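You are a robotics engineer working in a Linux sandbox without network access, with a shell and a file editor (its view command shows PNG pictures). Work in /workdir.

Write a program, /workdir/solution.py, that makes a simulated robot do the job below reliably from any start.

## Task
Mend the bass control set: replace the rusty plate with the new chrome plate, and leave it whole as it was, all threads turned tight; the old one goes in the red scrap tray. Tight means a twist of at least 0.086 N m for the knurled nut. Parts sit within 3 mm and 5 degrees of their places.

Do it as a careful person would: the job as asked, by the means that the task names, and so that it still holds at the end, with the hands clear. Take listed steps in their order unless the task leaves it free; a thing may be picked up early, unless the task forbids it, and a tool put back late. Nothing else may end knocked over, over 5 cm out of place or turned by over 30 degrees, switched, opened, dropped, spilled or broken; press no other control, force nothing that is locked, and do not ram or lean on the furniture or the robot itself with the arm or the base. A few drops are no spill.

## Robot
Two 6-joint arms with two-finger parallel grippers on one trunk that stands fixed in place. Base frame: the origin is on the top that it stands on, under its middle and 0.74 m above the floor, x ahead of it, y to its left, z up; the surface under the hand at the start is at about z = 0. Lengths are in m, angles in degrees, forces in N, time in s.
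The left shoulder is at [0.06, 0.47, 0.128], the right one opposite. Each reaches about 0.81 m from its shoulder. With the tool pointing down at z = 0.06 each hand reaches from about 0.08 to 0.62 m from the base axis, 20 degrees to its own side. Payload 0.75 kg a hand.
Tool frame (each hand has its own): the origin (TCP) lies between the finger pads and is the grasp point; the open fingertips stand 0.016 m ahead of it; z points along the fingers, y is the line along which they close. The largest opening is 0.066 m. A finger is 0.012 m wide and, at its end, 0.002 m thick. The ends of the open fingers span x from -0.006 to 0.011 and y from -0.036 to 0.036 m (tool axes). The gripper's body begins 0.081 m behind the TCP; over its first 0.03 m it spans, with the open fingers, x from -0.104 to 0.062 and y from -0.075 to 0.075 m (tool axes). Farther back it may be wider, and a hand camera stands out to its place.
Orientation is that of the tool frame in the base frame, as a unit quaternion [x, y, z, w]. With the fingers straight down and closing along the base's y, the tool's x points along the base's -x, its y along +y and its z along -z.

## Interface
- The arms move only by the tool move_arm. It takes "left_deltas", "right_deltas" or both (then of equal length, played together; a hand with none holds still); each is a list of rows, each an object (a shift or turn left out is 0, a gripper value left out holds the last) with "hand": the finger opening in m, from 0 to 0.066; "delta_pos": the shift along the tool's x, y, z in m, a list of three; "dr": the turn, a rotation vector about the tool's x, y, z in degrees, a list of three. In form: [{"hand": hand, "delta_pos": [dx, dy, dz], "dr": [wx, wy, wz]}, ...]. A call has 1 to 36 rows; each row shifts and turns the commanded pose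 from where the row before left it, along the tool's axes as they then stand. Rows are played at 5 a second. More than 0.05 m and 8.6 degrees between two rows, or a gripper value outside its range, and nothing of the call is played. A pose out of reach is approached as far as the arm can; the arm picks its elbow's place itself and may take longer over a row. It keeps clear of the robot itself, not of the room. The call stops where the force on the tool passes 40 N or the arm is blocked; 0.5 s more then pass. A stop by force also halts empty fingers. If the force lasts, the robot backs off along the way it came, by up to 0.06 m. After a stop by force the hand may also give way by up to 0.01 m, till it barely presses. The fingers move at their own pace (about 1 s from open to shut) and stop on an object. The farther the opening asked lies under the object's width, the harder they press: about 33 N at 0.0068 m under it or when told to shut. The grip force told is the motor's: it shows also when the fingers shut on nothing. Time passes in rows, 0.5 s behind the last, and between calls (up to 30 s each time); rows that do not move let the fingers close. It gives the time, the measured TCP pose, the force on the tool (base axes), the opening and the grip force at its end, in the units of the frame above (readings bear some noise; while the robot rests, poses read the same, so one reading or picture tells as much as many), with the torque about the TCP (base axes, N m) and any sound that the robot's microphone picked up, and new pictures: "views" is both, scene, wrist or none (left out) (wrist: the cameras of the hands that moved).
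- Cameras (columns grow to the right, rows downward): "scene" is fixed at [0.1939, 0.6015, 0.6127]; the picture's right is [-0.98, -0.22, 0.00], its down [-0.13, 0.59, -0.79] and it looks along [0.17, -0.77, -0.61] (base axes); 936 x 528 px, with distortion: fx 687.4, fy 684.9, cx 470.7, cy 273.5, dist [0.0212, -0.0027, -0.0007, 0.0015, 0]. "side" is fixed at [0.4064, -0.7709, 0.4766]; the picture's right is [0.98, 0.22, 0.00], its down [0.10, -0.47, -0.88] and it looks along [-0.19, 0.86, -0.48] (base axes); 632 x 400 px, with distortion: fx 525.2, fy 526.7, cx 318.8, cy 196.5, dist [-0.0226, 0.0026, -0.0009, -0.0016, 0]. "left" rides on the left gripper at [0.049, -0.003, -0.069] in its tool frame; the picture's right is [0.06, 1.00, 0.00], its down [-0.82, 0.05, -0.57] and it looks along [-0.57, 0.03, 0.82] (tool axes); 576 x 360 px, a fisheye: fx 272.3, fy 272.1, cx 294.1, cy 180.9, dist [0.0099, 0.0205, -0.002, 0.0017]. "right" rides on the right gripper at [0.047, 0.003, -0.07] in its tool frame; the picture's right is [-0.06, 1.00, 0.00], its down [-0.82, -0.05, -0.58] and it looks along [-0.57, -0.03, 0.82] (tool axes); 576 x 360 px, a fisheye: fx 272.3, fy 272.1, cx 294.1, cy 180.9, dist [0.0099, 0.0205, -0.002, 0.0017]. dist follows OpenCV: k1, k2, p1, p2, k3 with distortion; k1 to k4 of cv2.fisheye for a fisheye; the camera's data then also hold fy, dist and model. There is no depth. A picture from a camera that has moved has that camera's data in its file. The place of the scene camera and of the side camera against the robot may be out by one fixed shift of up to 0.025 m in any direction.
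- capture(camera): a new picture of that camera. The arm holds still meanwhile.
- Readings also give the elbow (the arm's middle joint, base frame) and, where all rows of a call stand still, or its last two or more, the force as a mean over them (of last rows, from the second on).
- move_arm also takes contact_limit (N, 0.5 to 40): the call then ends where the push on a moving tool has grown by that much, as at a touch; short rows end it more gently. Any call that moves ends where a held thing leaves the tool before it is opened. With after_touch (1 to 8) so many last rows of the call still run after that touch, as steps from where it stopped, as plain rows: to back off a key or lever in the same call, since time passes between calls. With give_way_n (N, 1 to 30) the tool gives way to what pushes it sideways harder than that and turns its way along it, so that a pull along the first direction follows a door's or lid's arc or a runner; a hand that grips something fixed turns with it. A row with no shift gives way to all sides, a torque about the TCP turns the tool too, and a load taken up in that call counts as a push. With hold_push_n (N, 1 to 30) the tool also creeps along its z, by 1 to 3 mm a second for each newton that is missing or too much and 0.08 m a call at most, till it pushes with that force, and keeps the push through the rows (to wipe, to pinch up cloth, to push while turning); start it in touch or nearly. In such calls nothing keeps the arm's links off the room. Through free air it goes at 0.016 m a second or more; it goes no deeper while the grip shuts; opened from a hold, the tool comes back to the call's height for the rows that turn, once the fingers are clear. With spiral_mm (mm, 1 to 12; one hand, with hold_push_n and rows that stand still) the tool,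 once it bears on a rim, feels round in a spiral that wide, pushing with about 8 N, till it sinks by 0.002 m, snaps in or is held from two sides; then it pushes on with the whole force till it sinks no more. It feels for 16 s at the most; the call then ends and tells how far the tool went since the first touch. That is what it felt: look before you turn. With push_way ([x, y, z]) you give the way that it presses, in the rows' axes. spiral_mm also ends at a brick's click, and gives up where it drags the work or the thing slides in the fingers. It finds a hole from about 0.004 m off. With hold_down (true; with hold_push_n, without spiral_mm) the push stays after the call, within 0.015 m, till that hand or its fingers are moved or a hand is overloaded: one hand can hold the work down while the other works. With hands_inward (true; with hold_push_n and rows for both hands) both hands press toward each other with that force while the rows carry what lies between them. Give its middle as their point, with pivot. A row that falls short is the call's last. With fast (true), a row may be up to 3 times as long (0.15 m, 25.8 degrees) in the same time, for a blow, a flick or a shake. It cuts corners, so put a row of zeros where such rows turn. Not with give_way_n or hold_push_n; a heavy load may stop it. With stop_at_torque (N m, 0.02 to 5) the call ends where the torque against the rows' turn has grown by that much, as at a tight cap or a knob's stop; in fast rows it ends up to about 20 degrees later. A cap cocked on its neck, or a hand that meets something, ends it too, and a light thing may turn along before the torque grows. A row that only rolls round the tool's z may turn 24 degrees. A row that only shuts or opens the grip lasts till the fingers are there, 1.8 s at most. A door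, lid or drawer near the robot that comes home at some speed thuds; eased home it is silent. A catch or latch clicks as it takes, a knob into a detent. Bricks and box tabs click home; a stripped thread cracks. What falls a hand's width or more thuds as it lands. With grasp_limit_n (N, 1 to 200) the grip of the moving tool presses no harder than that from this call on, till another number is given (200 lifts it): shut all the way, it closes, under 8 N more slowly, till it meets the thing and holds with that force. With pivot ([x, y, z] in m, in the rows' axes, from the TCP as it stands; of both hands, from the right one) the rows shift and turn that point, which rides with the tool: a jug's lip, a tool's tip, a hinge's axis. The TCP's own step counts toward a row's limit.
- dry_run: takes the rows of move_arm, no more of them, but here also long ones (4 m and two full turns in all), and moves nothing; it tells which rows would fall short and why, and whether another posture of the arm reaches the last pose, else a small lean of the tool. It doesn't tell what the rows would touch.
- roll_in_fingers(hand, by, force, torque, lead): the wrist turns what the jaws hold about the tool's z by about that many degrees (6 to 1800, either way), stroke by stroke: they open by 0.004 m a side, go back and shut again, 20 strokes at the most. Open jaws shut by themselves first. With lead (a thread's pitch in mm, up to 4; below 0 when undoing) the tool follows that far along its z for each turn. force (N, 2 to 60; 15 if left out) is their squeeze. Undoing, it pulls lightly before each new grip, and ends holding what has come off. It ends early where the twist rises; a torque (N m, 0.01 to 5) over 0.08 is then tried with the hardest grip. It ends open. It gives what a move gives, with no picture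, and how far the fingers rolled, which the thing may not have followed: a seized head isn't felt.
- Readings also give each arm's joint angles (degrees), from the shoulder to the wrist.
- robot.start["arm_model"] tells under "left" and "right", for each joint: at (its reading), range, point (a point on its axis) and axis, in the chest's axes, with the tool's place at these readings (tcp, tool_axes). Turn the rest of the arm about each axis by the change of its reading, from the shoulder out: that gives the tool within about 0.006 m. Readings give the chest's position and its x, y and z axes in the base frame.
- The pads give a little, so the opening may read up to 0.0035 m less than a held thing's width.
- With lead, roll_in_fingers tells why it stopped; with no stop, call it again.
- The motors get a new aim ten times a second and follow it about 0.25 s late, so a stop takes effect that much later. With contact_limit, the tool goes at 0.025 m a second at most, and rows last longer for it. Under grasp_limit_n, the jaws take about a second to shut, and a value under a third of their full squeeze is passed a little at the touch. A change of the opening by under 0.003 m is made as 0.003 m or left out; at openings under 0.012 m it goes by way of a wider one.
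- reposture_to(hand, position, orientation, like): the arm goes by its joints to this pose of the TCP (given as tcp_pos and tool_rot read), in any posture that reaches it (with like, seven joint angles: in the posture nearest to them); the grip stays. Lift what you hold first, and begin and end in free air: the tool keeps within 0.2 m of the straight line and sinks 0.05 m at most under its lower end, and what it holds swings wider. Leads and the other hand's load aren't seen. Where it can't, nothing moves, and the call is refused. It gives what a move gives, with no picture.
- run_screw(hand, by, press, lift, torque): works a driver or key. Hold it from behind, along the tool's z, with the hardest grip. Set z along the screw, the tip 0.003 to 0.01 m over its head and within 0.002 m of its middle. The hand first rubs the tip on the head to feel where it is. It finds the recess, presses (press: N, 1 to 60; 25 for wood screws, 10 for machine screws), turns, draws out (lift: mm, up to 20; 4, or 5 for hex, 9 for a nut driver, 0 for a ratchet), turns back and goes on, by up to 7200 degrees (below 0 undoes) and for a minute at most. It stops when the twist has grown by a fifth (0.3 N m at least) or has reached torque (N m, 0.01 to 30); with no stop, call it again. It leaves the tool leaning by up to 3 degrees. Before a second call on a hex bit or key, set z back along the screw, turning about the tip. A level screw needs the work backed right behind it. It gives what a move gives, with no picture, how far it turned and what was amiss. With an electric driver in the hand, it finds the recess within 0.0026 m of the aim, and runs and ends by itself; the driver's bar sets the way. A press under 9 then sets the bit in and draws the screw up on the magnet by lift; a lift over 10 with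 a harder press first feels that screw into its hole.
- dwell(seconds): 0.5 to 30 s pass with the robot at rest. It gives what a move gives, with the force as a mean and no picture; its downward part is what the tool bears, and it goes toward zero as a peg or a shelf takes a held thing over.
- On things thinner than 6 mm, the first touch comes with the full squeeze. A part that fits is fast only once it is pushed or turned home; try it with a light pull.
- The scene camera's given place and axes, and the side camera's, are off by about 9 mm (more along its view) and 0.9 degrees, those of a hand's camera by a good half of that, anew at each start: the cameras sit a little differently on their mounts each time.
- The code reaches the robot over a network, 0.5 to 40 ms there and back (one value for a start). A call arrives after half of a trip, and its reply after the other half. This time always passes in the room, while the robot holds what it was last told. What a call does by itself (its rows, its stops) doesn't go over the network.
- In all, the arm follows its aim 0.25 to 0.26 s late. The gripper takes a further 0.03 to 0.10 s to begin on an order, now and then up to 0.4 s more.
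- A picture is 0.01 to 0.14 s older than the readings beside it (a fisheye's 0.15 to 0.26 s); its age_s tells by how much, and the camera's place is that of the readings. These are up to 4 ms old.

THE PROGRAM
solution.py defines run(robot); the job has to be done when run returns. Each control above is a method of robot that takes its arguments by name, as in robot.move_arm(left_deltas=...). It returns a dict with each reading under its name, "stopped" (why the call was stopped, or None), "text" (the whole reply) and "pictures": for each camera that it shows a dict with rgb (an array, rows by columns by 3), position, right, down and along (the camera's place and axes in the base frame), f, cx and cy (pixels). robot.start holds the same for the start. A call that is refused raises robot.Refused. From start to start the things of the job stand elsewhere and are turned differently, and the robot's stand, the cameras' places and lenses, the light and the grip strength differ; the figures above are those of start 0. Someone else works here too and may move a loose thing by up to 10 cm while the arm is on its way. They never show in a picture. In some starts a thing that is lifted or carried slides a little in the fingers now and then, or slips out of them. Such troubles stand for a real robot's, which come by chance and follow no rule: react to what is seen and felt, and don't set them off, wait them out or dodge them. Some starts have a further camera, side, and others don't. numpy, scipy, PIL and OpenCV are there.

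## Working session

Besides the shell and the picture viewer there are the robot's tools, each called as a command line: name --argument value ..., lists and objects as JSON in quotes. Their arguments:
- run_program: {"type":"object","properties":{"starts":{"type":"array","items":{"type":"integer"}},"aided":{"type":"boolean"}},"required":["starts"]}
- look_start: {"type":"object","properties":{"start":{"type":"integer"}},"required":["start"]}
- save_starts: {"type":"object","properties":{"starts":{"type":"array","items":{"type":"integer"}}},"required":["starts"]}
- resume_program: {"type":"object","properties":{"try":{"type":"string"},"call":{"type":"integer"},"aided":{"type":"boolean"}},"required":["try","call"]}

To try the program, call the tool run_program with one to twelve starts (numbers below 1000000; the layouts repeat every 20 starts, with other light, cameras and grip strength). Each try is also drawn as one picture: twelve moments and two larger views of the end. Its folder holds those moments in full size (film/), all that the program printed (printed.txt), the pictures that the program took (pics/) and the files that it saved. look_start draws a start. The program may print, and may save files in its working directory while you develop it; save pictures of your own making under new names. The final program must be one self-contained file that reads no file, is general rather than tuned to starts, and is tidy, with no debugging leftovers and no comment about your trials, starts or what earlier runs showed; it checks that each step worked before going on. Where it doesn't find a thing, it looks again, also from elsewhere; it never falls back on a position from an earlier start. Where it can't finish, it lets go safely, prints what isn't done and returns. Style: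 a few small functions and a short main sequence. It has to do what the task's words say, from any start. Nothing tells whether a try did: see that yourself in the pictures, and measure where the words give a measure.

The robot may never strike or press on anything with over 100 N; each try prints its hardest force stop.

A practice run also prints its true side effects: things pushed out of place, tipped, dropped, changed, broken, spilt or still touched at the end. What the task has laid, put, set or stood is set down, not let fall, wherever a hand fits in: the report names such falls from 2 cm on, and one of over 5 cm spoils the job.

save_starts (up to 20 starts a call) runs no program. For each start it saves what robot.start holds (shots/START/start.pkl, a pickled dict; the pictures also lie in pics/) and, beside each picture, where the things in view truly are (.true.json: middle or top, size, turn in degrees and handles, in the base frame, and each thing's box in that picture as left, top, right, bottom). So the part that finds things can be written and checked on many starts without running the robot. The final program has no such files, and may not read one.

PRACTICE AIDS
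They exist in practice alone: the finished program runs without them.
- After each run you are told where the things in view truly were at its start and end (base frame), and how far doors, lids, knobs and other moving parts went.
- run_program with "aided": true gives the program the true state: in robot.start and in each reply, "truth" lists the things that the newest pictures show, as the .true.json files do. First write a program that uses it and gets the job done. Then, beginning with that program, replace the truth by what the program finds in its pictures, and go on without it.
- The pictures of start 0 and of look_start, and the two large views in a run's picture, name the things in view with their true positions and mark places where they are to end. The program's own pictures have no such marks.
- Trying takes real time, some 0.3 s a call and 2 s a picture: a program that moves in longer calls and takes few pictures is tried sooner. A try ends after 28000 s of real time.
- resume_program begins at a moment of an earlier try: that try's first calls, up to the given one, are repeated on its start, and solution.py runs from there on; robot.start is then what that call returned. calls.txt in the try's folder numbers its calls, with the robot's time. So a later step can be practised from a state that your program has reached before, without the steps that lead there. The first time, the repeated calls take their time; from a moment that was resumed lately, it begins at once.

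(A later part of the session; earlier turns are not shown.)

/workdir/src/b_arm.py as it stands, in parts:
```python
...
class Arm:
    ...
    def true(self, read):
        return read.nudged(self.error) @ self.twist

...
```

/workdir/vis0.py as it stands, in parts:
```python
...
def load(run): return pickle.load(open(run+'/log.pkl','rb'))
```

```bash
cd /workdir && cat src/a_things.py && cat src/b_arm.py && cat exp/harness.py && ls exp src
```

```text
# ---------------------------------------------------------------- loose things

# How a thing looks from above: the picture layer that it shows in, the height of that face, its half
# size, the radius of its corners, its holes along y, and the width of the border that differs from it.
Kind = namedtuple("Kind", "name layer height half corner holes border")
BASE = Kind("control set", "wood", 0.015, BASE_HALF, 0.003, (), 0.015)
TRAY = Kind("scrap tray", "red", 0.024, (0.0425, 0.105), 0.012, (), 0.015)
RUSTY = Kind("rusty plate", "wood", 0.002, PLATE_HALF, 0.016, (), 0.008)
CHROME = Kind("chrome plate", "metal", 0.020, PLATE_HALF, 0.016, (-POT_PITCH, 0, POT_PITCH), 0.012)
NUT = Kind("nut", "metal", 0.006, (0.0083, 0.0083), 0.0083, (0,), 0.004)
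KNOB = Kind("knob", "black", 0.010, (0.010, 0.010), 0.010, (), 0.007)


def plan_view(pictures, layer, points):
    """Per point: 1 where the pictures show the layer, -1 where they don't, 0 where it is hidden."""
    votes = count = 0
    for picture in pictures:
        local = picture.tool.inner(points)
        pixels = picture.project(picture.mount.inner(local))
        seen = picture.shows(pixels) & picture.clear(local)
        votes, count = votes + seen * (2 * sample(getattr(picture, layer), pixels) - 1), count + seen
    return (votes / np.maximum(count, 1)).astype(np.float32)


def outside(kind, points):
    """How far points in a thing's own frame lie outside its outline, seen from above."""
    beyond = abs(points[..., :2]) - kind.half + kind.corner
    return norm(np.maximum(beyond, 0)) + np.minimum(beyond.max(axis=-1), 0) - kind.corner


def find(pictures, kind, near, radius, avoid=()):
    """The best match of a kind within radius of a place: its frame on the table, and a score up to 1."""
    cell = 0.0008 if kind.half[1] < 0.02 else 0.002
    reach = int((norm(kind.half) + kind.border) / cell) + 1
    steps = cell * np.arange(-reach - int(radius / cell), reach + int(radius / cell) + 1)
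    points = grid(steps + near[0], steps + near[1], [kind.height]).reshape(len(steps), -1, 3)
    field = plan_view(pictures, kind.layer, points)
    allowed = norm(points[..., :2] - near[:2]) <= radius
    for place in avoid:
        allowed &= norm(points[..., :2] - place[:2]) > 0.012
    steps = cell * np.arange(-reach, reach + 1)
    best = None, -1
    for yaw in range(-88, 90, 4) if kind.half[0] != kind.half[1] else [0]:
        local = grid(steps, steps, [0]).reshape(len(steps), -1, 3) @ yawed(yaw)
        distance = outside(kind, local)
        to_hole = np.min([norm(local - [0, y, 0]) for y in kind.holes] + [np.ones_like(distance)], axis=0)
        zones = [(1, (distance < 0) & (to_hole > 0.0052)), (-1, (distance > cell) & (distance < kind.border)),
                 (-1, to_hole < 0.004)]
        means = [sign * cv2.filter2D(field, -1, zone / zone.sum()) for sign, zone in zones if zone.any()]
        scores = np.where(allowed, (np.min(means, axis=0) + np.mean(means[:2], axis=0)) / 2, -1)
        if scores.max() > best[1]:
            best = Frame(points.reshape(-1, 3)[scores.argmax()] * [1, 1, 0], yawed(yaw)), scores.max()
    return best


def nut_outline():
    return joined([arc([0, 0, 0.006], 0.0083, 24, out=-1), arc([0, 0, 0.006], 0.005, 24)])


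def plate_outline():
    x, y = PLATE_HALF[0], PLATE_HALF[1] - PLATE_HALF[0]
    sides = [line([side * x, -y, 0.002], [side * x, y, 0.002], (-side, 0, 0), 24) for side in (-1, 1)]
    ends = [arc([0, side * y, 0.002], x, 10, 90 * side, 180, -1) for side in (-1, 1)]
    return joined(sides + ends + [arc([0, k * POT_PITCH, 0.002], 0.0048, 16) for k in (-1, 0, 1)])


def fit_outline(picture, layer, camera, thing, edges, spread, reaches=(8, 5, 3, 2, 2)):
    """Correct a thing's frame by its outline. Returns it and the share of the visible samples met."""
    def draw(change):
        pixels = picture.project(camera.inner(thing.nudged(change[:6]).outer(edges)))
        return pixels + change[6] * edge_normals(pixels)

    def detect(pixels, normals, reach):
        found, rise = find_edges(layer, pixels, normals, reach)
        return found, (rise > 0.3) & picture.shows(found)

    change, met = fit_edges(draw, detect, np.zeros(7), np.r_[spread, 0.5], reaches)
    return thing.nudged(change[:6]), met.sum() / max(picture.shows(draw(change)[0]).sum(), 1)


def levelled(thing, z):
    """The frame set flat at height z."""
    return Frame(np.r_[thing.position[:2], z], yawed(thing.yaw))


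# ---------------------------------------------------------------- arms

WRIST = 0.2               # from the TCP back to the wrist joint
REACH = 0.592             # from the shoulder to the wrist, with the elbow still bent
CRUISE = 0.102            # TCP height at which a carried part clears the set
JOINT_STIFFNESS = 245.0   # N m / rad


def raised(frame, height):
    return Frame(frame.position + height * UP, frame.axes)


def over(frame):
    return raised(frame, max(CRUISE - frame.position[2], 0))


def rows_between(start, end, stride, swing=8):
    spin = turn_vector(start.axes.T @ end.axes)
    count = int(max(norm(end.position - start.position) / stride, norm(spin) / swing)) + 1
    shift = start.inner(end.position) / count
    return [{"delta_pos": (shift @ turn(spin * k / count)).tolist(), "dr": (spin / count).tolist()}
            for k in range(count)]


class Arm:
    """One arm: what it was told (aim), what its motors read (read) and where it truly is (tool)."""

    def __init__(self, robot, side):
        self.robot, self.side = robot, side
        self.sign = 1 if side == "left" else -1
        self.shoulder = np.array([0.06, 0.47 * self.sign, 0.128])
        self.note(robot.start)
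        self.aim = self.read
        self.sag = np.zeros(6)                        # from the aim to the reading, at rest
        self.error = np.zeros(6)                      # from the reading to the true frame ...
        self.twist = Frame(np.zeros(3), np.eye(3))    # ... and the last joint's own part of that
        self.drag = 4.0                               # the force that friction shows on the way down
        self.held = None
        shot = robot.start["pictures"][side]
        axes = Rotation.from_matrix(np.c_[shot["right"], shot["down"], shot["along"]]).as_matrix()
        self.mount = self.read.inverse() @ Frame(shot["position"], axes)

    def note(self, reply):
        self.reply = reply
        self.read = Frame(self["tcp_pos"], Rotation.from_quat(self["tool_rot"]).as_matrix())

    def __getitem__(self, reading):
        return self.reply[f"{self.side}_{reading}"]

    @property
    def tool(self):
        return self.true(self.read)

    def true(self, read):
        return read.nudged(self.error) @ self.twist

    def aim_for(self, goal):
        return (goal @ self.twist.inverse()).nudged(-self.error).nudged(-self.sag)

    def correct(self, tool):
        """Learn that the hand is truly at this frame."""
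        tilt = Rotation.align_vectors(tool.axes[:, 2], self.read.axes[:, 2])[0]
        self.error = np.r_[tool.position - self.read.position, tilt.as_rotvec(degrees=True)]
        self.twist = self.read.nudged(self.error).inverse() @ tool

    def stretch(self, goal):
        """How far the wrist would be from the shoulder."""
        return norm(goal.outer([0, 0, -WRIST]) - self.shoulder)

    def wrist_turn(self, frame):
        """The angle that the last joint takes for a frame that points about downward."""
        outward = frame.outer([0, 0, -WRIST]) - self.shoulder
        return (frame.yaw - np.degrees(np.arctan2(outward[1], outward[0])) + 180) % 360 - 180

    def reaches(self, goal):
        """Whether the hand can come down on a frame from above."""
        if self.stretch(over(goal)) > REACH or abs(self.wrist_turn(goal)) > 150:
            return False
        swing = self.wrist_turn(self.tool) - self.wrist_turn(goal)
        path = [self.aim @ Frame(np.zeros(3), yawed(swing)), self.aim_for(over(goal)), self.aim_for(goal)]
        rows = [{"dr": [0, 0, swing]}] + rows_between(*path[:2], 1, 360) + rows_between(*path[1:], 1, 360)
        return "short" not in self.robot.dry_run(**{self.side + "_deltas": rows})["text"]

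    def play(self, rows, aim, **options):
        """Play rows that end at aim. Tells whether they were all played."""
        for first in range(0, len(rows), 36):
            self.note(self.robot.move_arm(**{self.side + "_deltas": rows[first:first + 36]}, **options))
            whole = not self.reply["stopped"] and "short" not in self.reply["text"]
            if not whole:
                break
        self.aim = aim if whole else self.read.nudged(-self.sag)
        if self.held and ("left the tool" in self.reply["text"] or self["gripper_width"] < self.held.half[0]):
            self.held = None
            raise Dropped
        return whole

    def steer(self, aim, stride=0.03, still=0):
        """Lead the aim along a straight line to a new one."""
        return self.play(rows_between(self.aim, aim, stride) + [{}] * still, aim)

    def shift(self, vector):
        return self.steer(self.aim.nudged(np.r_[vector, 0, 0, 0]), stride=0.015)

    def move(self, goal, still=0):
        """Move to a true frame, turning the wrist the way round that its range allows."""
        swing = self.wrist_turn(self.tool) - self.wrist_turn(goal)
        if abs(swing) > 100:
            self.roll(swing)
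        return self.steer(self.aim_for(goal), still=still)

    def travel(self, goal):
        """Go over everything to the point above a goal, arriving from above."""
        if self.tool.position[2] < CRUISE - 0.005:
            self.shift((CRUISE + 0.012 - self.tool.position[2]) * UP)
        self.move(raised(over(goal), 0.012))
        self.steer(raised(self.aim, -0.012), stride=0.004)

    def fingers(self, opening):
        self.held = None
        self.play([{"hand": opening}, {}, {}], self.aim)

    def roll(self, angle):
        """Turn about the axis of the held part; clockwise from above is positive."""
        count = int(abs(angle) / 23) + 1
        pivot = Frame([GRIP_X, 0, 0], np.eye(3))
        aim = self.aim @ pivot @ Frame(np.zeros(3), yawed(angle)) @ pivot.inverse()
        return self.play([{"dr": [0, 0, angle / count]}] * count, aim, pivot=[GRIP_X, 0, 0])

    def relax(self):
        """Take the strain out of shoulder and elbow, so that the hand neither presses nor drifts."""
        for _ in range(2):
            self.note(self.robot.dwell(seconds=0.6))
            wrist = self.read.outer([0, 0, -WRIST])
            axis = np.cross(UP, wrist - self.shoulder)
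            change = np.zeros(6)
            for joint in (self.shoulder, self["elbow"]):
                spin = axis * (axis @ np.cross(wrist - joint, self["mean force"])) / (axis @ axis) / JOINT_STIFFNESS
                change += np.r_[np.cross(spin, self.read.position - joint), np.degrees(spin)]
            self.steer(self.aim.nudged(change))

    def glide(self, goal, push=6.0, step=0.0025):
        """Go straight up or down to a true frame in short steps, steering sideways by the readings.

        The joints keep sliding one way, so their friction does not upset the steering.
        Tells whether the goal's height was reached before the hand pushed or pulled that hard.
        """
        way = np.sign(goal.position[2] - self.tool.position[2])
        limit = self.drag + push
        for _ in range(80):
            miss = goal.position - self.tool.position
            if way * miss[2] < 0.0004:
                return True
            rise = way * np.clip(abs(miss[2]), 0.001, step * (2 if abs(miss[2]) > 0.02 else 1))
            sideways = np.clip(0.6 * miss[:2], -abs(rise), abs(rise))
            if not self.shift(np.r_[sideways, rise]) or -way * self["wrist_force"][2] > limit:
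                break
            if way < 0 and miss[2] < -0.01:
                self.drag += 0.15 * np.clip(self["wrist_force"][2] - self.drag, -1, 1)
                self.sag += 0.15 * (self.read.beyond(self.aim) - self.sag)
        return False

    def touch(self, goal, push=3.5):
        """Come down on something that is expected at a true frame. Returns how much higher it was met."""
        if self.tool.position[2] < goal.position[2] + 0.006 or self.glide(raised(goal, 0.005)):
            self.glide(raised(goal, -0.007), push, step=0.0015)
        return self.tool.position[2] - goal.position[2]

    def align(self, goal):
        """One correction of the hand's turn and of its place in plan."""
        change = goal.beyond(self.tool)
        change[2] = -0.003
        self.steer(self.aim.nudged(change))

    def picture(self):
        self.note(self.robot.dwell(seconds=0.5))
        shot = self.robot.capture(camera=self.side)["pictures"][self.side]
        return Picture(shot, self.tool, self.mount, self["gripper_width"], self.held.half if self.held else (0, 0))

    def retire(self):
        """Go to the arm's own side, out of the other's way."""
        self.travel(Frame([0.25, 0.38 * self.sign, 0.2], DOWN))

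    def calibrate(self):
        """Place the camera against the fingers, with the bare table behind them."""
        for x, y, pitch in ((0.25, 0.25, 20), (0.22, 0.38, 25), (0.3, 0.15, 30)):
            self.move(Frame([x, y * self.sign, 0.22], turn([0, pitch, 0]) @ DOWN))
            pictures = []
            for opening in (0.025, 0.066):
                self.fingers(opening)
                pictures.append(self.picture())
            mount, met = fit_mount(self.mount, pictures)
            if met > 0.65:
                self.mount = mount
                return
        raise Trouble(f"the {self.side} camera does not show the fingers")

    def look_around(self, x=0.25, y=0.12):
        """Pictures of the table from one place high above it, each with the hand's reading."""
        views = []
        self.travel(Frame([x, y * self.sign, 0.25], DOWN))
        for pitch in (30, 7, -16):
            axes = turn([0, pitch, 0]) @ DOWN
            self.move(Frame([x, y * self.sign, 0.33] - axes @ self.mount.position, axes))
            views.append((self.picture(), self.read))
        return views

import pickle as _pk, os as _os
np.set_printoptions(precision=2,suppress=True,linewidth=200)
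LOG=[]; ARMS={}
_init=Arm.__init__
def _init2(s,robot,side): _init(s,robot,side); ARMS[side]=s
Arm.__init__=_init2
def _plain(v):
    if isinstance(v,Frame): return ('F',v.position,v.axes)
    if isinstance(v,Kind): return ('K',v.name)
    if isinstance(v,Arm): return ('A',v.side)
    if isinstance(v,Picture): return ('P',v.shot,_plain(v.tool),_plain(v.mount),v.opening,v.held)
    if isinstance(v,dict): return {k:_plain(x) for k,x in v.items()}
    if isinstance(v,list): return [_plain(x) for x in v]
    if isinstance(v,tuple): return ('T',[_plain(x) for x in v])
    return v
def _live(v):
    if isinstance(v,tuple):
        if v[0]=='F': return Frame(v[1],v[2])
        if v[0]=='K': return [k for k in globals().values() if isinstance(k,Kind) and k.name==v[1]][0]
        if v[0]=='A': return ARMS[v[1]]
        if v[0]=='P': return Picture(v[1],_live(v[2]),_live(v[3]),v[4],v[5])
        return tuple(_live(x) for x in v[1])
    if isinstance(v,dict): return {k:_live(x) for k,x in v.items()}
    if isinstance(v,list): return [_live(x) for x in v]
    return v
_pinit=Picture.__init__
def _pinit2(s,shot,*a): _pinit(s,shot,*a); s.shot=shot
Picture.__init__=_pinit2
class Spy:
    def __init__(s,robot): s._r=robot; s.start=robot.start; s.Refused=robot.Refused; s.n=0
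    def __getattr__(s,name):
        f=getattr(s._r,name)
        def call(**k):
            r=f(**k); s.n+=1
            rec=dict(n=s.n,name=name,k=k,r=dict(r))
            if name=='capture':
                a=ARMS.get(k['camera'])
                if a is not None: rec['arm']=dict(read=(a.read.position,a.read.axes),tool=(a.tool.position,a.tool.axes),error=a.error.copy(),mount=(a.mount.position,a.mount.axes),opening=a['gripper_width'],side=a.side,held=tuple(a.held.half) if a.held else (0,0))
            LOG.append(rec)
            if name not in('capture','dry_run') and text(r): print('   [%d %s] %s'%(s.n,name,text(r)[:150]))
            return r
        return call
def truth(robot,name): return [t for t in robot.start['truth'] if t['name']==name]
def run(robot):
    spy=Spy(robot)
    try: main(spy)
    finally: _pk.dump(dict(log=LOG,start=dict(robot.start)),open('log.pkl','wb'))
def show(a,tag=''):
    print(tag,'n',a.robot.n,'tool',(a.tool.position*1000).round(1),'lag',((a.read.position-a.aim.position)*1000).round(1),turn_vector(a.read.axes@a.aim.axes.T).round(1),'F',np.array(a['wrist_force']).round(0),'w %.1f g %.0f'%(a['gripper_width']*1000,a['grasp_force']),a.reply['stopped'] or '')
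def text(r): return ' / '.join(l for l in r['text'].split('\n') if l and not l.startswith(('left_','right_','chest','time','left joints','right joints')))
def mm(v): return (np.asarray(v)*1000).round(1)
def err(a): return np.r_[a.error*[1e3,1e3,1e3,1,1,1],turn_vector(a.twist.axes)[2]].round(1)
exp:
base.py
e2.py
e3.py
e4.py
e5.py
e6.py
e7.py
flow.py
harness.py
m1.py
m10.py
m11.py
m12.py
m2.py
m3.py
m4.py
m5.py
m6.py
m7.py
m8.py
m9.py
s1.py

src:
a_geom.py
a_things.py
b_arm.py
```

```bash
cd /workdir && for f in exp/flow.py exp/m10.py exp/m11.py exp/m12.py exp/s1.py lg.py t_sv.py t_log.py mont.py; do echo "=== $f"; cat $f; done; ls runs
```

```text
=== exp/flow.py
def hold(place,z,yaw=0.):
    axes=yawed(yaw)@DOWN
    return Frame(np.r_[place[:2],z+TIP]-axes[:,0]*GRIP_X,axes)
def approach(a,goal,base):
    a.travel(goal); p,met=a.sight(base); a.align(goal); return met
def home(a): a.travel(Frame([0.25,0.27*a.sign,0.16],DOWN))
def park(a,spot,z,base):
    g=hold(spot,z); approach(a,g,base); a.glide(raised(g,0.004)); ok=a.glide(raised(g,-0.006),force=7.5,step=0.0015,gain=0.3); show(a,'park')
    a.relax(); a.fingers(0.034); a.glide(raised(a.tool,0.022)); dz(a,0.03); a.picture()
def pull_knob(a,pot,spot,base):
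    a.fingers(0.036); g=hold(pot,0.047); approach(a,g,base); a.glide(g); a.relax(); a.fingers(0); show(a,'knob')
    print(a.glide(raised(a.tool,0.016),force=30)); park(a,spot,0.003,base)
def yaw_for(a,place,turn_):
    return turn_-a.wrist_turn(hold(place,0.04))
def unscrew(a,pot,spot,base):
    a.fingers(0.028); g=hold(pot,0.0372,yaw_for(a,pot,-135)); approach(a,g,base); a.glide(g); a.relax(); show(a,'nut')
    for i in range(14):
        p0=a.tool.inner(np.r_[pot[:2],0.036]); a.fingers(0); a.roll(-270); print('  ',i,mm(p0),mm(a.tool.inner(np.r_[pot[:2],0.036])),a['gripper_width'],a['joint angles'][6],np.array(a['wrist_force']).round(0))
        if i>=7:
            t=a.tool
            if a.glide(raised(t,0.003),force=10,gain=0.3,step=0.0015): break
            a.relax()
        a.fingers(0.028); a.roll(270)
        miss=g.position-a.tool.position; a.steer(a.aim.nudged(np.r_[0.5*miss[:2],0.00056,0,0,0]))
    print(a.glide(raised(t,0.018))); a.picture(); park(a,spot,0.0012,base)
def plate_grip(P,flip,lean,off=0.):
    axes=P.axes@yawed(90*flip)@turn([0,-lean,0])@DOWN
    return Frame(P.outer([0,-flip*off,0])-axes@[GRIP_X,0,0.012],axes)
=== exp/m10.py
def look_chrome(a,C,sp):
    p=a.picture(); F,q=fit_outline(p,np.clip(p.blue,-1.5,1.2),p.tool@p.mount,C,plate_outline(),sp,(14,10,6,3,2,2))
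    C=levelled(F,0.018); a.correct(C@F.inverse()@a.tool); print('chrome',mm(C.position),turn_vector(C.axes),q,a.error*[1e3,1e3,1e3,1,1,1]); return C
def in_hand(a,H):
    p=a.picture(); H,q=fit_outline(p,np.clip(p.blue,-1.5,1.2),p.mount,H,plate_outline(),[.002,.0007,.0015,1,3,1.5])
    print('hand',mm(H.position),turn_vector(H.axes@H0.axes.T),q); return H
def rel(a,base,H,tag):
    P=base.inverse()@a.tool@H; print(tag,mm(P.position),turn_vector(P.axes),'F',np.array(a['wrist_force']).round(0))
def main(robot):
    global H0
    L,R,D=unstash(robot,'chrome'); base=Frame(D['base'],np.eye(3)); a=L
    C=Frame([0.296,0.291,0.018],yawed(61))
    C=look_chrome(a,C,[.005,.005,.002,.5,.7,3])
    grip=lambda C: plate_grip(raised(C,0.001),-1,0)
    a.align(grip(C)); a.glide(raised(grip(C),0.02)); C=look_chrome(a,C,[.002,.002,.002,.5,.7,1]); a.align(grip(C)); a.glide(grip(C)); a.relax()
    C=look_chrome(a,C,[.002,.002,.002,.5,.7,1]); H0=grip(C).inverse()@C; H=a.tool.inverse()@C; print(mm(H.position),turn_vector(H.axes@H0.axes.T))
    a.fingers(0); show(a,'grip'); a.held=PLATE_HALF; H=in_hand(a,H); a.glide(raised(a.tool,0.015)); H=in_hand(a,H)
    at=lambda x,y,z,yaw: base@Frame([x,y,z],yawed(yaw))@H.inverse()
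    def s(tag):
        met=a.sight(base)[1]; print(tag,met,a.error*[1e3,1e3,1e3,1,1,1]); rel(a,base,H,'   ')
    g=at(0,0,0.068,90); a.travel(g); s('cross high'); a.align(g); a.glide(g); s('cross low'); H=in_hand(a,H)
    g=at(0,0.06,0.068,0); a.turn_to(raised(g,0.012)); a.glide(g); s('offset'); H=in_hand(a,H)
    g=at(0,0,0.062,0); a.turn_to(raised(g,0.018)); a.glide(raised(g,0.008)); a.align(g); a.glide(g); rel(a,base,H,'before'); s('aligned'); H=in_hand(a,H)
    stash(name='hover',base=base.position,H=(H.position,H.axes))
    g=at(0,0,0.032,0)
    for z in np.arange(0.026,-0.001,-0.002):
        ok=a.glide(raised(g,z),step=0.0015); rel(a,base,H,ok)
        if not ok: break
    a.picture()
=== exp/m11.py
def look_nut(a,near):
    p=a.picture(); F,s=find([p],NUT,near,0.015); G,q=fit_outline(p,p.blue,p.tool@p.mount,F,nut_outline(),[.002,.002,1e-5,.01,.01,.01],(4,3,2)); print('nut',mm(G.position),round(s,2),round(q,2)); return G.position
def nut_hand(a,H):
    p=a.picture(); G,q=fit_outline(p,p.blue,p.mount,H,nut_outline(),[.003,.001,1e-5,.01,.01,.01]); print('hand',mm(G.position),round(q,2)); return G
def tz(a): a.note(a.robot.dwell(seconds=0.5)); return a['torque'][2]
def main(robot):
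    L,R,D=unstash(robot,'hover'); base=Frame(D['base'],np.eye(3)); a=L; a.aim=a.read; a.held=(0,0)
    a.relax(); a.fingers(0.042); a.glide(raised(a.tool,0.03)); a.fingers(0.03)
    spot=np.array([0.201,0.108,0]); pot=base.outer([0,0.052,0])
    g=hold(spot,0); a.travel(g); print(a.sight(base)[1]); spot=look_nut(a,spot); g=hold(spot,0); a.align(g); a.glide(raised(g,0.03)); spot=look_nut(a,spot); g=hold(spot,0)
    a.glide(raised(g,0.005)); a.glide(raised(g,-0.006),force=7,step=0.0015,gain=0.3); show(a,'touch'); a.relax(); show(a,'relaxed')
    a.error[2]+=TIP-a.tool.position[2]
    H=a.tool.inverse()@Frame(spot,np.eye(3)); print(mm(H.position)); a.fingers(0); show(a,'grip'); H=nut_hand(a,H); a.held=NUT.half
    a.glide(raised(a.tool,0.01)); H=nut_hand(a,H)
    g=Frame(pot+[0,0,0.041],np.eye(3))@Frame(H.position,DOWN).inverse(); a.travel(g); print(a.sight(base)[1],a.error*[1e3,1e3,1e3,1,1,1]); H=nut_hand(a,H)
    g=Frame(pot+[0,0,0.041],np.eye(3))@Frame(H.position,DOWN).inverse(); a.align(g); print(a.glide(raised(g,0.018)),a.glide(raised(g,-0.006),force=7.5,step=0.002)); show(a,'seat')
    print(mm(a.tool.outer(H.position)-pot)); a.picture()
    stash(name='seat',base=base.position,H=H.position)
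    for i in range(11):
        ang=a.wrist_turn(a.tool)+135
        ok=a.roll(ang,stop_at_torque=0.08); t=a['torque'][2]
        print(i,round(ang),ok,mm(a.tool.outer([GRIP_X,0,TIP])-pot),a['gripper_width'],a['joint angles'][6],np.array(a['wrist_force']).round(0),t)
        if i in(0,2) or not ok: a.picture()
        if not ok: break
        if i==0: a.relax()
        a.fingers(0.028); a.roll(-270)
        miss=pot-a.tool.outer([GRIP_X,0,TIP]); a.steer(a.aim.nudged(np.r_[0.5*miss[:2],-0.0004,0,0,0])); a.fingers(0,15)
    stash(name='down',base=base.position)
=== exp/m12.py
def tz(a,n=4):
    v=[]
    for _ in range(n): a.note(a.robot.dwell(seconds=0.5)); v.append(a['torque'][2])
    return np.mean(v),np.std(v)
def main(robot):
    L,R,D=unstash(robot,'seat'); base=Frame(D['base'],np.eye(3)); a=L; pot=base.outer([0,0.052,0]); a.error[2]=0.0008
    tip=lambda: a.tool.outer([GRIP_X,0,TIP])-pot
    a.roll(a.wrist_turn(a.tool)+135); print(mm(tip())); a.relax(); a.fingers(0.026); a.roll(-270)
    a.glide(Frame(a.tool.position-tip()+[0,0,0.038],a.tool.axes),step=0.0015); print(mm(tip()))
    for i in range(11):
        a.fingers(0,15); t0=mm(tip())
        ok=a.roll(a.wrist_turn(a.tool)%360+135,stop_at_torque=0.08); t=a['torque'][2]
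        print(i,ok,t0,mm(tip()),a['gripper_width'],a['joint angles'][6],np.array(a['wrist_force']).round(0),t)
        if not ok: break
        a.fingers(0.026); a.roll(-270)
        a.steer(a.aim.nudged(np.r_[0.6*([0,0,0.038]-tip()),0,0,0]))
    a.picture(); stash(name='down',base=base.position)
    a.fingers(0.026); a.roll(-60); a.roll(10); print('free',tz(a)); a.roll(4); print('free',tz(a)); a.fingers(0); print(a.reply['text'])
    for i in range(14):
        a.roll(4); print(i,a['joint angles'][6],turn_vector(a.read.axes@a.aim.axes.T)[2].round(2),a['gripper_width'],np.array(tz(a)).round(3))
    a.fingers(0.026); a.roll(10); a.fingers(0)
    for i in range(12):
        a.roll(-4); print(i,a['joint angles'][6],turn_vector(a.read.axes@a.aim.axes.T)[2].round(2),a['gripper_width'],np.array(tz(a,2)).round(3))
=== exp/s1.py
def main(robot):
    L,R=Arm(robot,'left'),Arm(robot,'right'); base=Frame(np.array(truth(robot,'rusty plate')[0]['centre'])*[1,1,0],np.eye(3))
    L.calibrate(); L.retire(); R.calibrate()
    for a in (R,L):
        V=a.look_around(); F,s=find([v[0] for v in V],BASE,np.array([0.3,0.03]),0.25); print(a.side,mm(F.position-base.position),F.yaw.round(),round(s,2))
        for lean in (0,8,16,24):
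            g=Frame(base.position,turn([-lean*a.sign,0,0]))@Frame([0,0.04*a.sign,0.14],DOWN)
            if a.stretch(g)<REACH: break
        a.travel(g); p=a.picture(); t,met=fit_base(p,base,0.008,4); a.correct(t); print(lean,met,err(a))
        a.glide(raised(a.tool,-0.04)); print('drag',round(a.drag,1),mm(a.sag[:3]),end=' '); p=a.picture(); t,met=fit_base(p,base,0.003,1); a.correct(t); print(met,err(a))
        a.fingers(0); print('grip',a['grasp_force']); a.retire()
=== lg.py
import sys,glob,pickle,numpy as np
from PIL import Image, ImageDraw
for f in sorted(glob.glob('/workdir/src/*.py')): exec(open(f).read())
np.set_printoptions(precision=2,suppress=True,linewidth=200)
def caps(run):
    D=pickle.load(open(run+'/log.pkl','rb')); out=[]
    for l in D['log']:
        if l['name']=='capture' and 'arm' in l:
            a=l['arm']; out.append(dict(n=l['n'],shot=l['r']['pictures'][a['side']],read=Frame(*a['read']),error=a['error'],tool=Frame(*a['tool']) if 'tool' in a else Frame(*a['read']).nudged(a['error']),mount=Frame(*a['mount']),opening=a['opening'],side=a['side'],held=a.get('held',(0,0))))
    return out,D
def overlay(shot,pts,met=None,s=3,crop=None):
    im=Image.fromarray(shot['rgb']).resize((576*s,360*s),Image.BICUBIC); d=ImageDraw.Draw(im)
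    for i,p in enumerate(pts):
        x,y=(p+0.5)*s; d.ellipse([x-1.5,y-1.5,x+1.5,y+1.5],fill=(0,255,0) if met is None or met[i] else (255,0,255))
    return im.crop([c*s for c in crop]) if crop else im
def tile(ims,cols,out='/workdir/pics/m1.png'):
    w=max(m.width for m in ims);h=max(m.height for m in ims)
    W=Image.new('RGB',(w*cols,h*((len(ims)+cols-1)//cols)))
    for i,m in enumerate(ims): W.paste(m,((i%cols)*w,(i//cols)*h))
    W.save(out)
def pic(c): return Picture(c['shot'],c['tool'],c['mount'],c['opening'],c['held'])
=== t_sv.py
from lg import *
def survey(run,h):
    C,D=caps(run); T={t['name']:t for t in D['start']['truth']}
    base=Frame(np.array(T['rusty plate']['centre'])*[1,1,0],np.eye(3)); cs=[c for c in C if c['side']==h]
    a=Arm.__new__(Arm); a.read=cs[-2]['read']; a.correct(fit_base(pic(cs[-2]),base,0.008,4)[0])
    P=[pic(c) for c in cs[-5:-2]]
    for p,c in zip(P,cs[-5:-2]): p.tool=a.true(c['read'])
    return P,T,base
if __name__=='__main__':
  ims=[]
  for run in sorted(glob.glob('runs/021_*')):
    print(run[-7:],end=' ')
    for h in ('left','right'):
        P,T,base=survey(run,h)
        for K,n,dy in((TRAY,'scrap tray',0),(CHROME,'chrome plate',90)):
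            F,s=find(P,K,np.array([0.3,0.0]),0.4); print(h[0],n[:3],((F.position-T[n]['centre'])[:2]*1e3).round(),round((F.yaw-T[n]['yaw']-dy+90)%180-90),round(s,2),end=' | ')
        pts=grid(np.arange(0.4,-0.4,-0.002),np.arange(0.62,0.0,-0.002),[0])[:,[1,0,2]].reshape(-1,400,3)
        f=[plan_view(P,l,pts) for l in('wood','table','metal','red')]; im=np.stack([np.maximum(f[0]*.6,f[3]),f[1]*.6,f[2]],-1); ims.append(Image.fromarray((127+127*im).astype(np.uint8)))
    print()
  tile(ims[:2]+ims[2:6]+ims[10:14]+ims[14:16],4)
=== t_log.py
import sys,pickle,numpy as np
from scipy.spatial.transform import Rotation as Rot
np.set_printoptions(precision=1,suppress=True,linewidth=200)
D=pickle.load(open(sys.argv[1]+'/log.pkl','rb')); a,b=int(sys.argv[2]),int(sys.argv[3])
h='left'
for l in D['log']:
    for s in ('left','right'):
        if s+'_deltas' in l['k']: h=s
    if not a<=l['n']<=b: continue
    r=l['r']
    if l['name']=='capture': print(l['n'],'capture',l['k']['camera'],l['arm']['error']*[1e3,1e3,1e3,1,1,1] if 'arm' in l else ''); continue
    R=Rot.from_quat(r[h+'_tool_rot']).as_matrix(); rows=l['k'].get(h+'_deltas',[])
    d=R@np.sum([x.get('delta_pos',[0,0,0]) for x in rows]+[[0,0,0]],axis=0); w=R@np.sum([x.get('dr',[0,0,0]) for x in rows]+[[0,0,0]],axis=0)
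    print(l['n'],h[0],l['name'][:5],len(rows),'d',d*1000,'w',w if abs(w).max()>0.05 else '','p',np.array(r[h+'_tcp_pos'])*1000,'F',np.array(r.get(h+'_mean force',r[h+'_wrist_force'])),'tz',r[h+'_torque'][2],'o',r[h+'_gripper_width'])
=== mont.py
import sys
from PIL import Image, ImageDraw
def mont(files,out,cols=2,scale=1.5,crop=None):
    ims=[]
    for f in files:
        m=Image.open(f).convert('RGB')
        if crop: m=m.crop(crop)
        m=m.resize((int(m.width*scale),int(m.height*scale)),Image.BICUBIC)
        ImageDraw.Draw(m).text((3,3),f.split('/')[-1],fill=(0,255,0))
        ims.append(m)
    w=max(m.width for m in ims);h=max(m.height for m in ims)
    W=Image.new('RGB',(w*cols,h*((len(ims)+cols-1)//cols)))
    for i,m in enumerate(ims): W.paste(m,((i%cols)*w,(i//cols)*h))
    W.save(out)
if __name__=='__main__':
    a=sys.argv[1:]
    crop=tuple(map(int,a[3].split(','))) if a[3]!='-' else None
    mont(a[4:],a[0],int(a[1]),float(a[2]),crop)
002_start0
003_start0
003_start1
003_start14
003_start17
003_start19
003_start4
003_start5
003_start9
004_start0
004_start5
005_start0
006_start4
007_start4
008_start4
009_start4
010_start4
011_start4
012_start4
013_start4
014_start4
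015_start4
016_start4
017_start4
018_start4
019_start4
020_start4
021_start0
021_start1
021_start12
021_start2
021_start3
021_start5
021_start6
021_start7
021_start8
021_start9
```

View /workdir/start0/pics/000_scene.png

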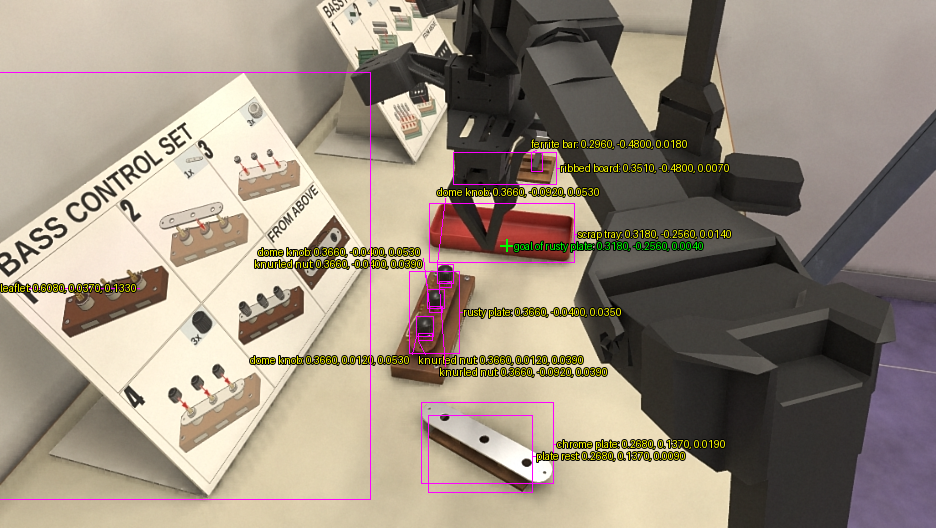

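```bash
cd /workdir && cat t_list.py; ls shots; python3 - <<'E'
import json,glob,pickle
import numpy as np
for s in range(20):
    T={}
    for f in glob.glob(f'shots/{s}/**/*.true.json',recursive=True):
        j=json.load(open(f))
        for t in (j if isinstance(j,list) else j.get('things',j)):
            T.setdefault(t['name'],t)
    print(s,' | '.join('%s %s %s'%(n[:9],(np.array(t['centre'][:2])*1000).round().astype(int).tolist(),round(t.get('yaw',0))) for n,t in T.items() if n not in('dome knob','knurled nut','plate rest')))
E
```

```text
import json,pickle,glob
for s in range(20):
    st=pickle.load(open(f'shots/{s}/start.pkl','rb'))
    T={}
    for f in glob.glob(f'shots/{s}/pics/*.true.json'):
        for t in json.load(open(f))['things']:
            T[(t['name'],tuple(t.get('centre',t.get('top'))))]=t
    print('==',s,list(st['pictures']),st['left_tcp_pos'],st['right_tcp_pos'],st['pictures']['scene']['position'],st['pictures']['scene']['rgb'].shape)
    for k,t in sorted(T.items()):
        print('   ',t['name'],t.get('centre',t.get('top')),t['size'],t['yaw'])
0
1
10
11
12
13
14
15
16
17
18
19
2
3
4
5
6
7
8
9Traceback (most recent call last):
  File "<stdin>", line 9, in <module>
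  File "<stdin>", line 9, in <genexpr>
KeyError: 'centre'
```

```bash
cd /workdir && python3 t_sv.py
```

```text
_start0 l scr [-8. 18.] 0 0.55 | l chr [-2. -1.] 1 0.83 | r scr [2. 0.] 0 0.81 | r chr [-4.  1.] 1 0.48 | 
_start1 l scr [ -7. -12.] -1 0.89 | l chr [ 1. -6.] 10 0.39 | r scr [257. 108.] -1 0.13 | r chr [-1.  2.] 2 0.35 | 
start12 l scr [1. 2.] -2 0.83 | l chr [1. 2.] 0 0.92 | r scr [ -7. -10.] 2 0.7 | r chr [-5.  6.] 0 0.57 | 
_start2 l scr [8. 2.] 0 0.62 | l chr [2. 2.] 0 0.86 | r scr [ 2. -4.] 0 0.7 | r chr [ 2. -4.] 0 0.71 | 
_start3 l scr [2. 6.] -1 0.73 | l chr [-0.  1.] 0 0.92 | r scr [ 0. -2.] -1 0.79 | r chr [ 4. -1.] 8 0.53 | 
_start5 l scr [ 6. 33.] -5 0.72 | l chr [-5.  9.] -1 0.47 | r scr [-2.  1.] -1 0.87 | r chr [-1. -1.] -1 0.67 | 
_start6 l scr [ 2. 12.] -4 0.56 | l chr [1. 1.] 1 0.81 | r scr [ 0. -2.] 0 0.54 | r chr [ 51. -19.] 1 0.31 | 
_start7 l scr [-0.  2.] 2 0.83 | l chr [-2.  2.] -1 0.48 | r scr [-2.  6.] 2 0.68 | r chr [-2. 12.] -5 0.39 | 
_start8 l scr [0. 5.] -2 0.68 | l chr [-2.  1.] -1 0.52 | r scr [ 0. -1.] -2 0.53 | r chr [ 0. -1.] -1 0.91 | 
_start9 l scr [3. 6.] -1 0.72 | l chr [1. 3.] -1 0.92 | r scr [-1. -2.] -1 0.79 | r chr [47. -1.] -1 0.39 | 
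```

```bash
cd /workdir && python3 - <<'E'
import json,glob,pickle
import numpy as np
for s in range(20):
    T={}
    for f in glob.glob(f'shots/{s}/pics/*.true.json'):
        for t in json.load(open(f))['things']:
            T.setdefault(t['name'],t)
    print(s,' | '.join('%s %s %s'%(n[:7],(np.array(t.get('centre',t.get('top'))[:2])*1000).round().astype(int).tolist(),round(t.get('yaw',0))) for n,t in sorted(T.items()) if n not in('dome knob','knurled nut','plate rest')))
E
```

```text
0 chrome  [268, 137] -23 | ferrite [296, -480] -90 | keeper  [351, -480] -90 | leaflet [608, 37] -94 | red scr [318, -256] -88 | ribbed  [351, -480] -90 | rusty p [366, -40] -90 | scrap t [318, -256] -88
1 chrome  [405, 202] 32 | ferrite [246, -430] -90 | keeper  [301, -430] -90 | leaflet [492, -111] -82 | red scr [223, -42] 5 | rusty p [316, 10] -90 | scrap t [223, -42] 5
2 chrome  [242, 136] -10 | ferrite [296, -380] -90 | keeper  [351, -380] -90 | leaflet [588, 34] -89 | red scr [340, -152] -96 | ribbed  [351, -380] -90 | rusty p [366, 60] -90 | scrap t [340, -152] -96
3 chrome  [340, 235] -22 | ferrite [246, -430] -90 | keeper  [356, -430] -90 | leaflet [562, 90] -93 | red scr [362, -218] -111 | ribbed  [301, -430] -90 | rusty p [316, 10] -90 | scrap t [362, -218] -111
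4 chrome  [296, 291] -29 | ferrite [196, -380] -90 | keeper  [306, -380] -90 | leaflet [549, 128] -90 | red scr [298, -105] 82 | ribbed  [251, -380] -90 | rusty p [266, 60] -90 | scrap t [298, -105] 82
5 chrome  [319, 135] -33 | ferrite [196, -480] -90 | keeper  [306, -480] -90 | leaflet [529, -47] -86 | red scr [226, -277] -87 | ribbed  [251, -480] -90 | rusty p [266, -40] -90 | scrap t [226, -277] -87
6 chrome  [331, 147] -19 | ferrite [246, -480] -90 | keeper  [301, -480] -90 | leaflet [598, -103] -91 | red scr [292, -256] -88 | ribbed  [301, -480] -90 | rusty p [316, -40] -90 | scrap t [292, -256] -88
7 chrome  [222, 254] 7 | ferrite [196, -380] -90 | keeper  [306, -380] -90 | leaflet [522, -43] -97 | red scr [156, -40] -166 | ribbed  [251, -380] -90 | rusty p [266, 60] -90 | scrap t [156, -40] -166
8 chrome  [244, 131] 15 | ferrite [296, -380] -90 | keeper  [351, -380] -90 | leaflet [631, 32] -86 | red scr [282, -167] -58 | ribbed  [351, -380] -90 | rusty p [366, 60] -90 | scrap t [282, -167] -58
9 chrome  [267, 197] 3 | ferrite [296, -380] -90 | keeper  [351, -380] -90 | leaflet [623, 11] -84 | red scr [255, -150] -95 | ribbed  [351, -380] -90 | rusty p [366, 60] -90 | scrap t [255, -150] -95
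10 chrome  [345, 151] -5 | ferrite [296, -480] -90 | keeper  [351, -480] -90 | leaflet [609, 17] -84 | red scr [294, -248] -100 | ribbed  [351, -480] -90 | rusty p [366, -40] -90 | scrap t [294, -248] -100
11 chrome  [228, 195] 38 | ferrite [246, -430] -90 | keeper  [301, -430] -90 | leaflet [542, 91] -94 | red scr [306, -162] -81 | ribbed  [301, -430] -90 | rusty p [316, 10] -90 | scrap t [306, -162] -81
12 chrome  [283, 270] 22 | ferrite [296, -330] -90 | keeper  [351, -330] -90 | leaflet [636, 106] -90 | red scr [461, 80] 170 | ribbed  [351, -330] -90 | rusty p [366, 110] -90 | scrap t [461, 80] 170
13 chrome  [414, 293] 24 | ferrite [296, -380] -90 | keeper  [351, -380] -90 | leaflet [632, 99] -91 | red scr [369, -138] -58 | ribbed  [351, -380] -90 | rusty p [366, 60] -90 | scrap t [369, -138] -58
14 chrome  [129, 92] -15 | ferrite [196, -430] -90 | keeper  [306, -430] -90 | leaflet [480, 91] -86 | red scr [295, -193] -94 | ribbed  [251, -430] -90 | rusty p [266, 10] -90 | scrap t [295, -193] -94
15 chrome  [310, 282] -35 | ferrite [296, -380] -90 | keeper  [351, -380] -90 | leaflet [602, 89] -89 | red scr [339, -166] -90 | ribbed  [351, -380] -90 | rusty p [366, 60] -90 | scrap t [339, -166] -90
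16 chrome  [289, 198] 20 | ferrite [246, -480] -90 | keeper  [356, -480] -90 | leaflet [589, 67] -91 | red scr [338, -219] -105 | ribbed  [301, -480] -90 | rusty p [316, -40] -90 | scrap t [338, -219] -105
17 chrome  [331, 160] 0 | ferrite [246, -430] -90 | keeper  [356, -430] -90 | leaflet [581, -86] -95 | red scr [227, -177] -105 | ribbed  [301, -430] -90 | rusty p [316, 10] -90 | scrap t [227, -177] -105
18 chrome  [378, 251] 19 | ferrite [296, -380] -90 | keeper  [351, -380] -90 | leaflet [601, 40] -88 | red scr [299, -156] -62 | ribbed  [351, -380] -90 | rusty p [366, 60] -90 | scrap t [299, -156] -62
19 chrome  [144, 181] 5 | ferrite [196, -430] -90 | keeper  [251, -430] -90 | leaflet [480, 39] -84 | red scr [217, -156] -120 | ribbed  [251, -430] -90 | rusty p [266, 10] -90 | scrap t [217, -156] -120
```

View /workdir/pics/m1.png

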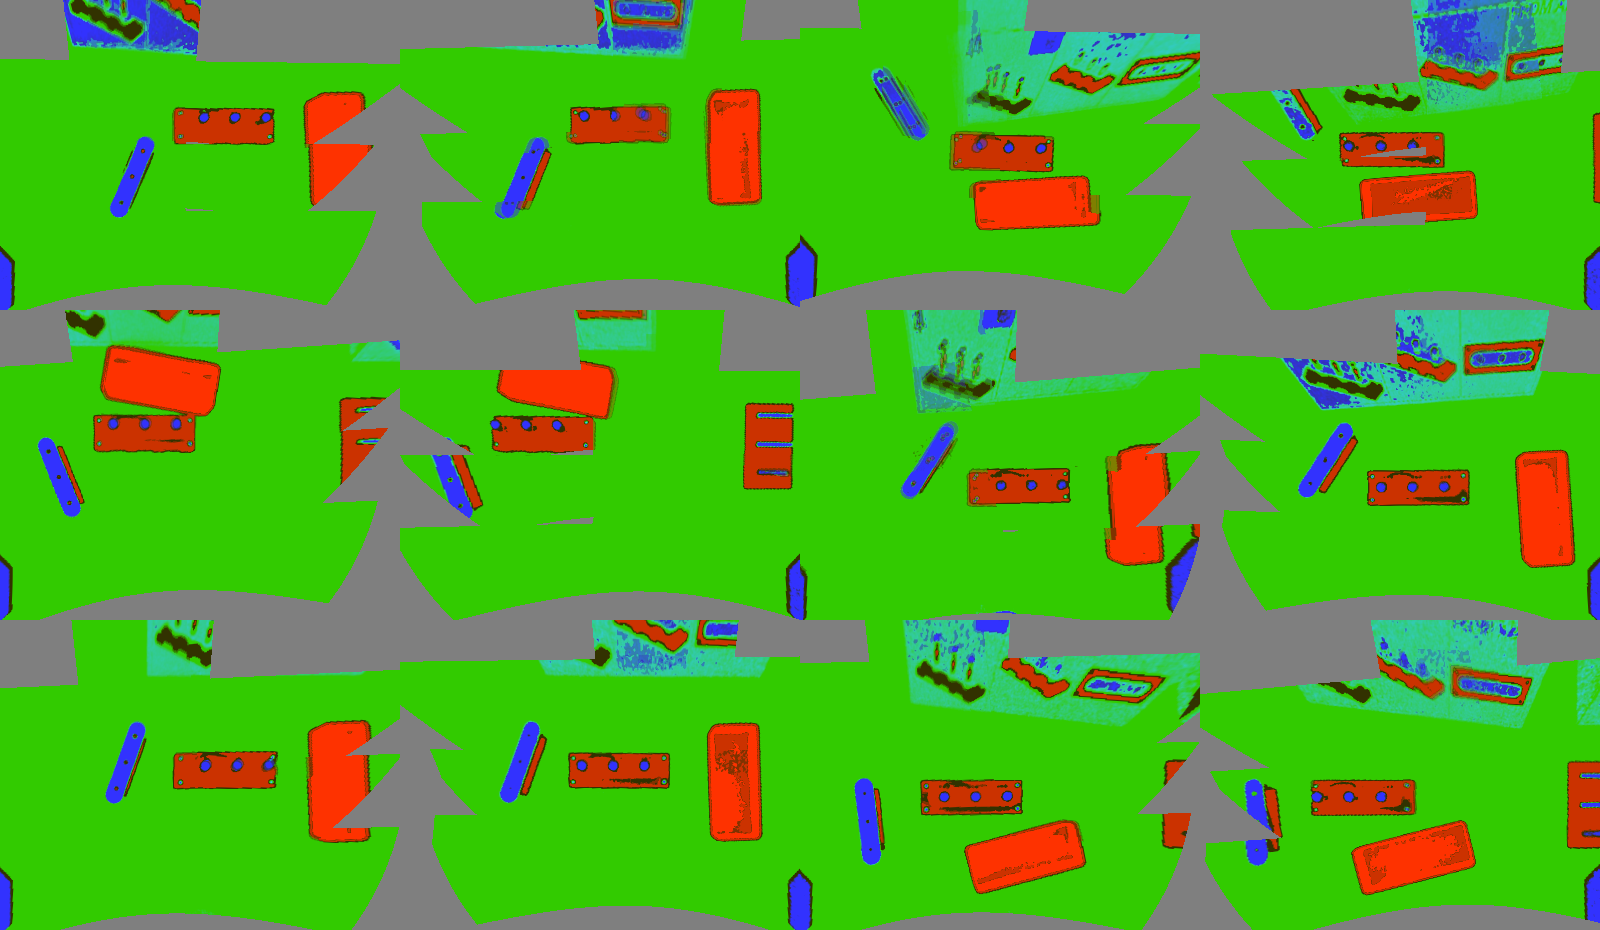

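```bash
cd /workdir && for r in runs/00[6-9]_start4 runs/01*_start4; do echo $r $(ls $r/pics | grep png | wc -l) $(ls $r | tr '\n' ' '); done; ls runs/012_start4/pics | grep png | tr '\n' ' '
```

```text
runs/006_start4 4 calls.txt film film.png pics printed.txt solution.py
runs/007_start4 4 calls.txt film film.png pics printed.txt solution.py
runs/008_start4 4 calls.txt film film.png pics printed.txt solution.py
runs/009_start4 16 calls.txt film film.png log.pkl pics printed.txt solution.py
runs/010_start4 24 calls.txt film film.png log.pkl pics printed.txt solution.py
runs/011_start4 8 calls.txt film film.png log.pkl pics printed.txt solution.py
runs/012_start4 7 calls.txt film film.png log.pkl pics printed.txt solution.py
runs/013_start4 9 calls.txt film film.png log.pkl pics printed.txt solution.py
runs/014_start4 11 calls.txt film film.png log.pkl pics printed.txt solution.py
runs/015_start4 2 calls.txt film film.png log.pkl pics printed.txt solution.py
runs/016_start4 30 calls.txt film film.png log.pkl pics printed.txt solution.py
runs/017_start4 12 calls.txt film film.png log.pkl pics printed.txt solution.py
runs/018_start4 14 calls.txt film film.png log.pkl pics printed.txt solution.py
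runs/019_start4 12 calls.txt film film.png log.pkl pics printed.txt solution.py
180_left.png 271_left.png 273_left.png 275_left.png 277_left.png 279_left.png 281_left.png 
```

```bash
cd /workdir && python3 mont.py pics/m2.png 4 0.7 - runs/010_start4/pics/*left.png && python3 mont.py pics/m3.png 4 0.7 - runs/016_start4/pics/*.png
```

```text
(no output)
```

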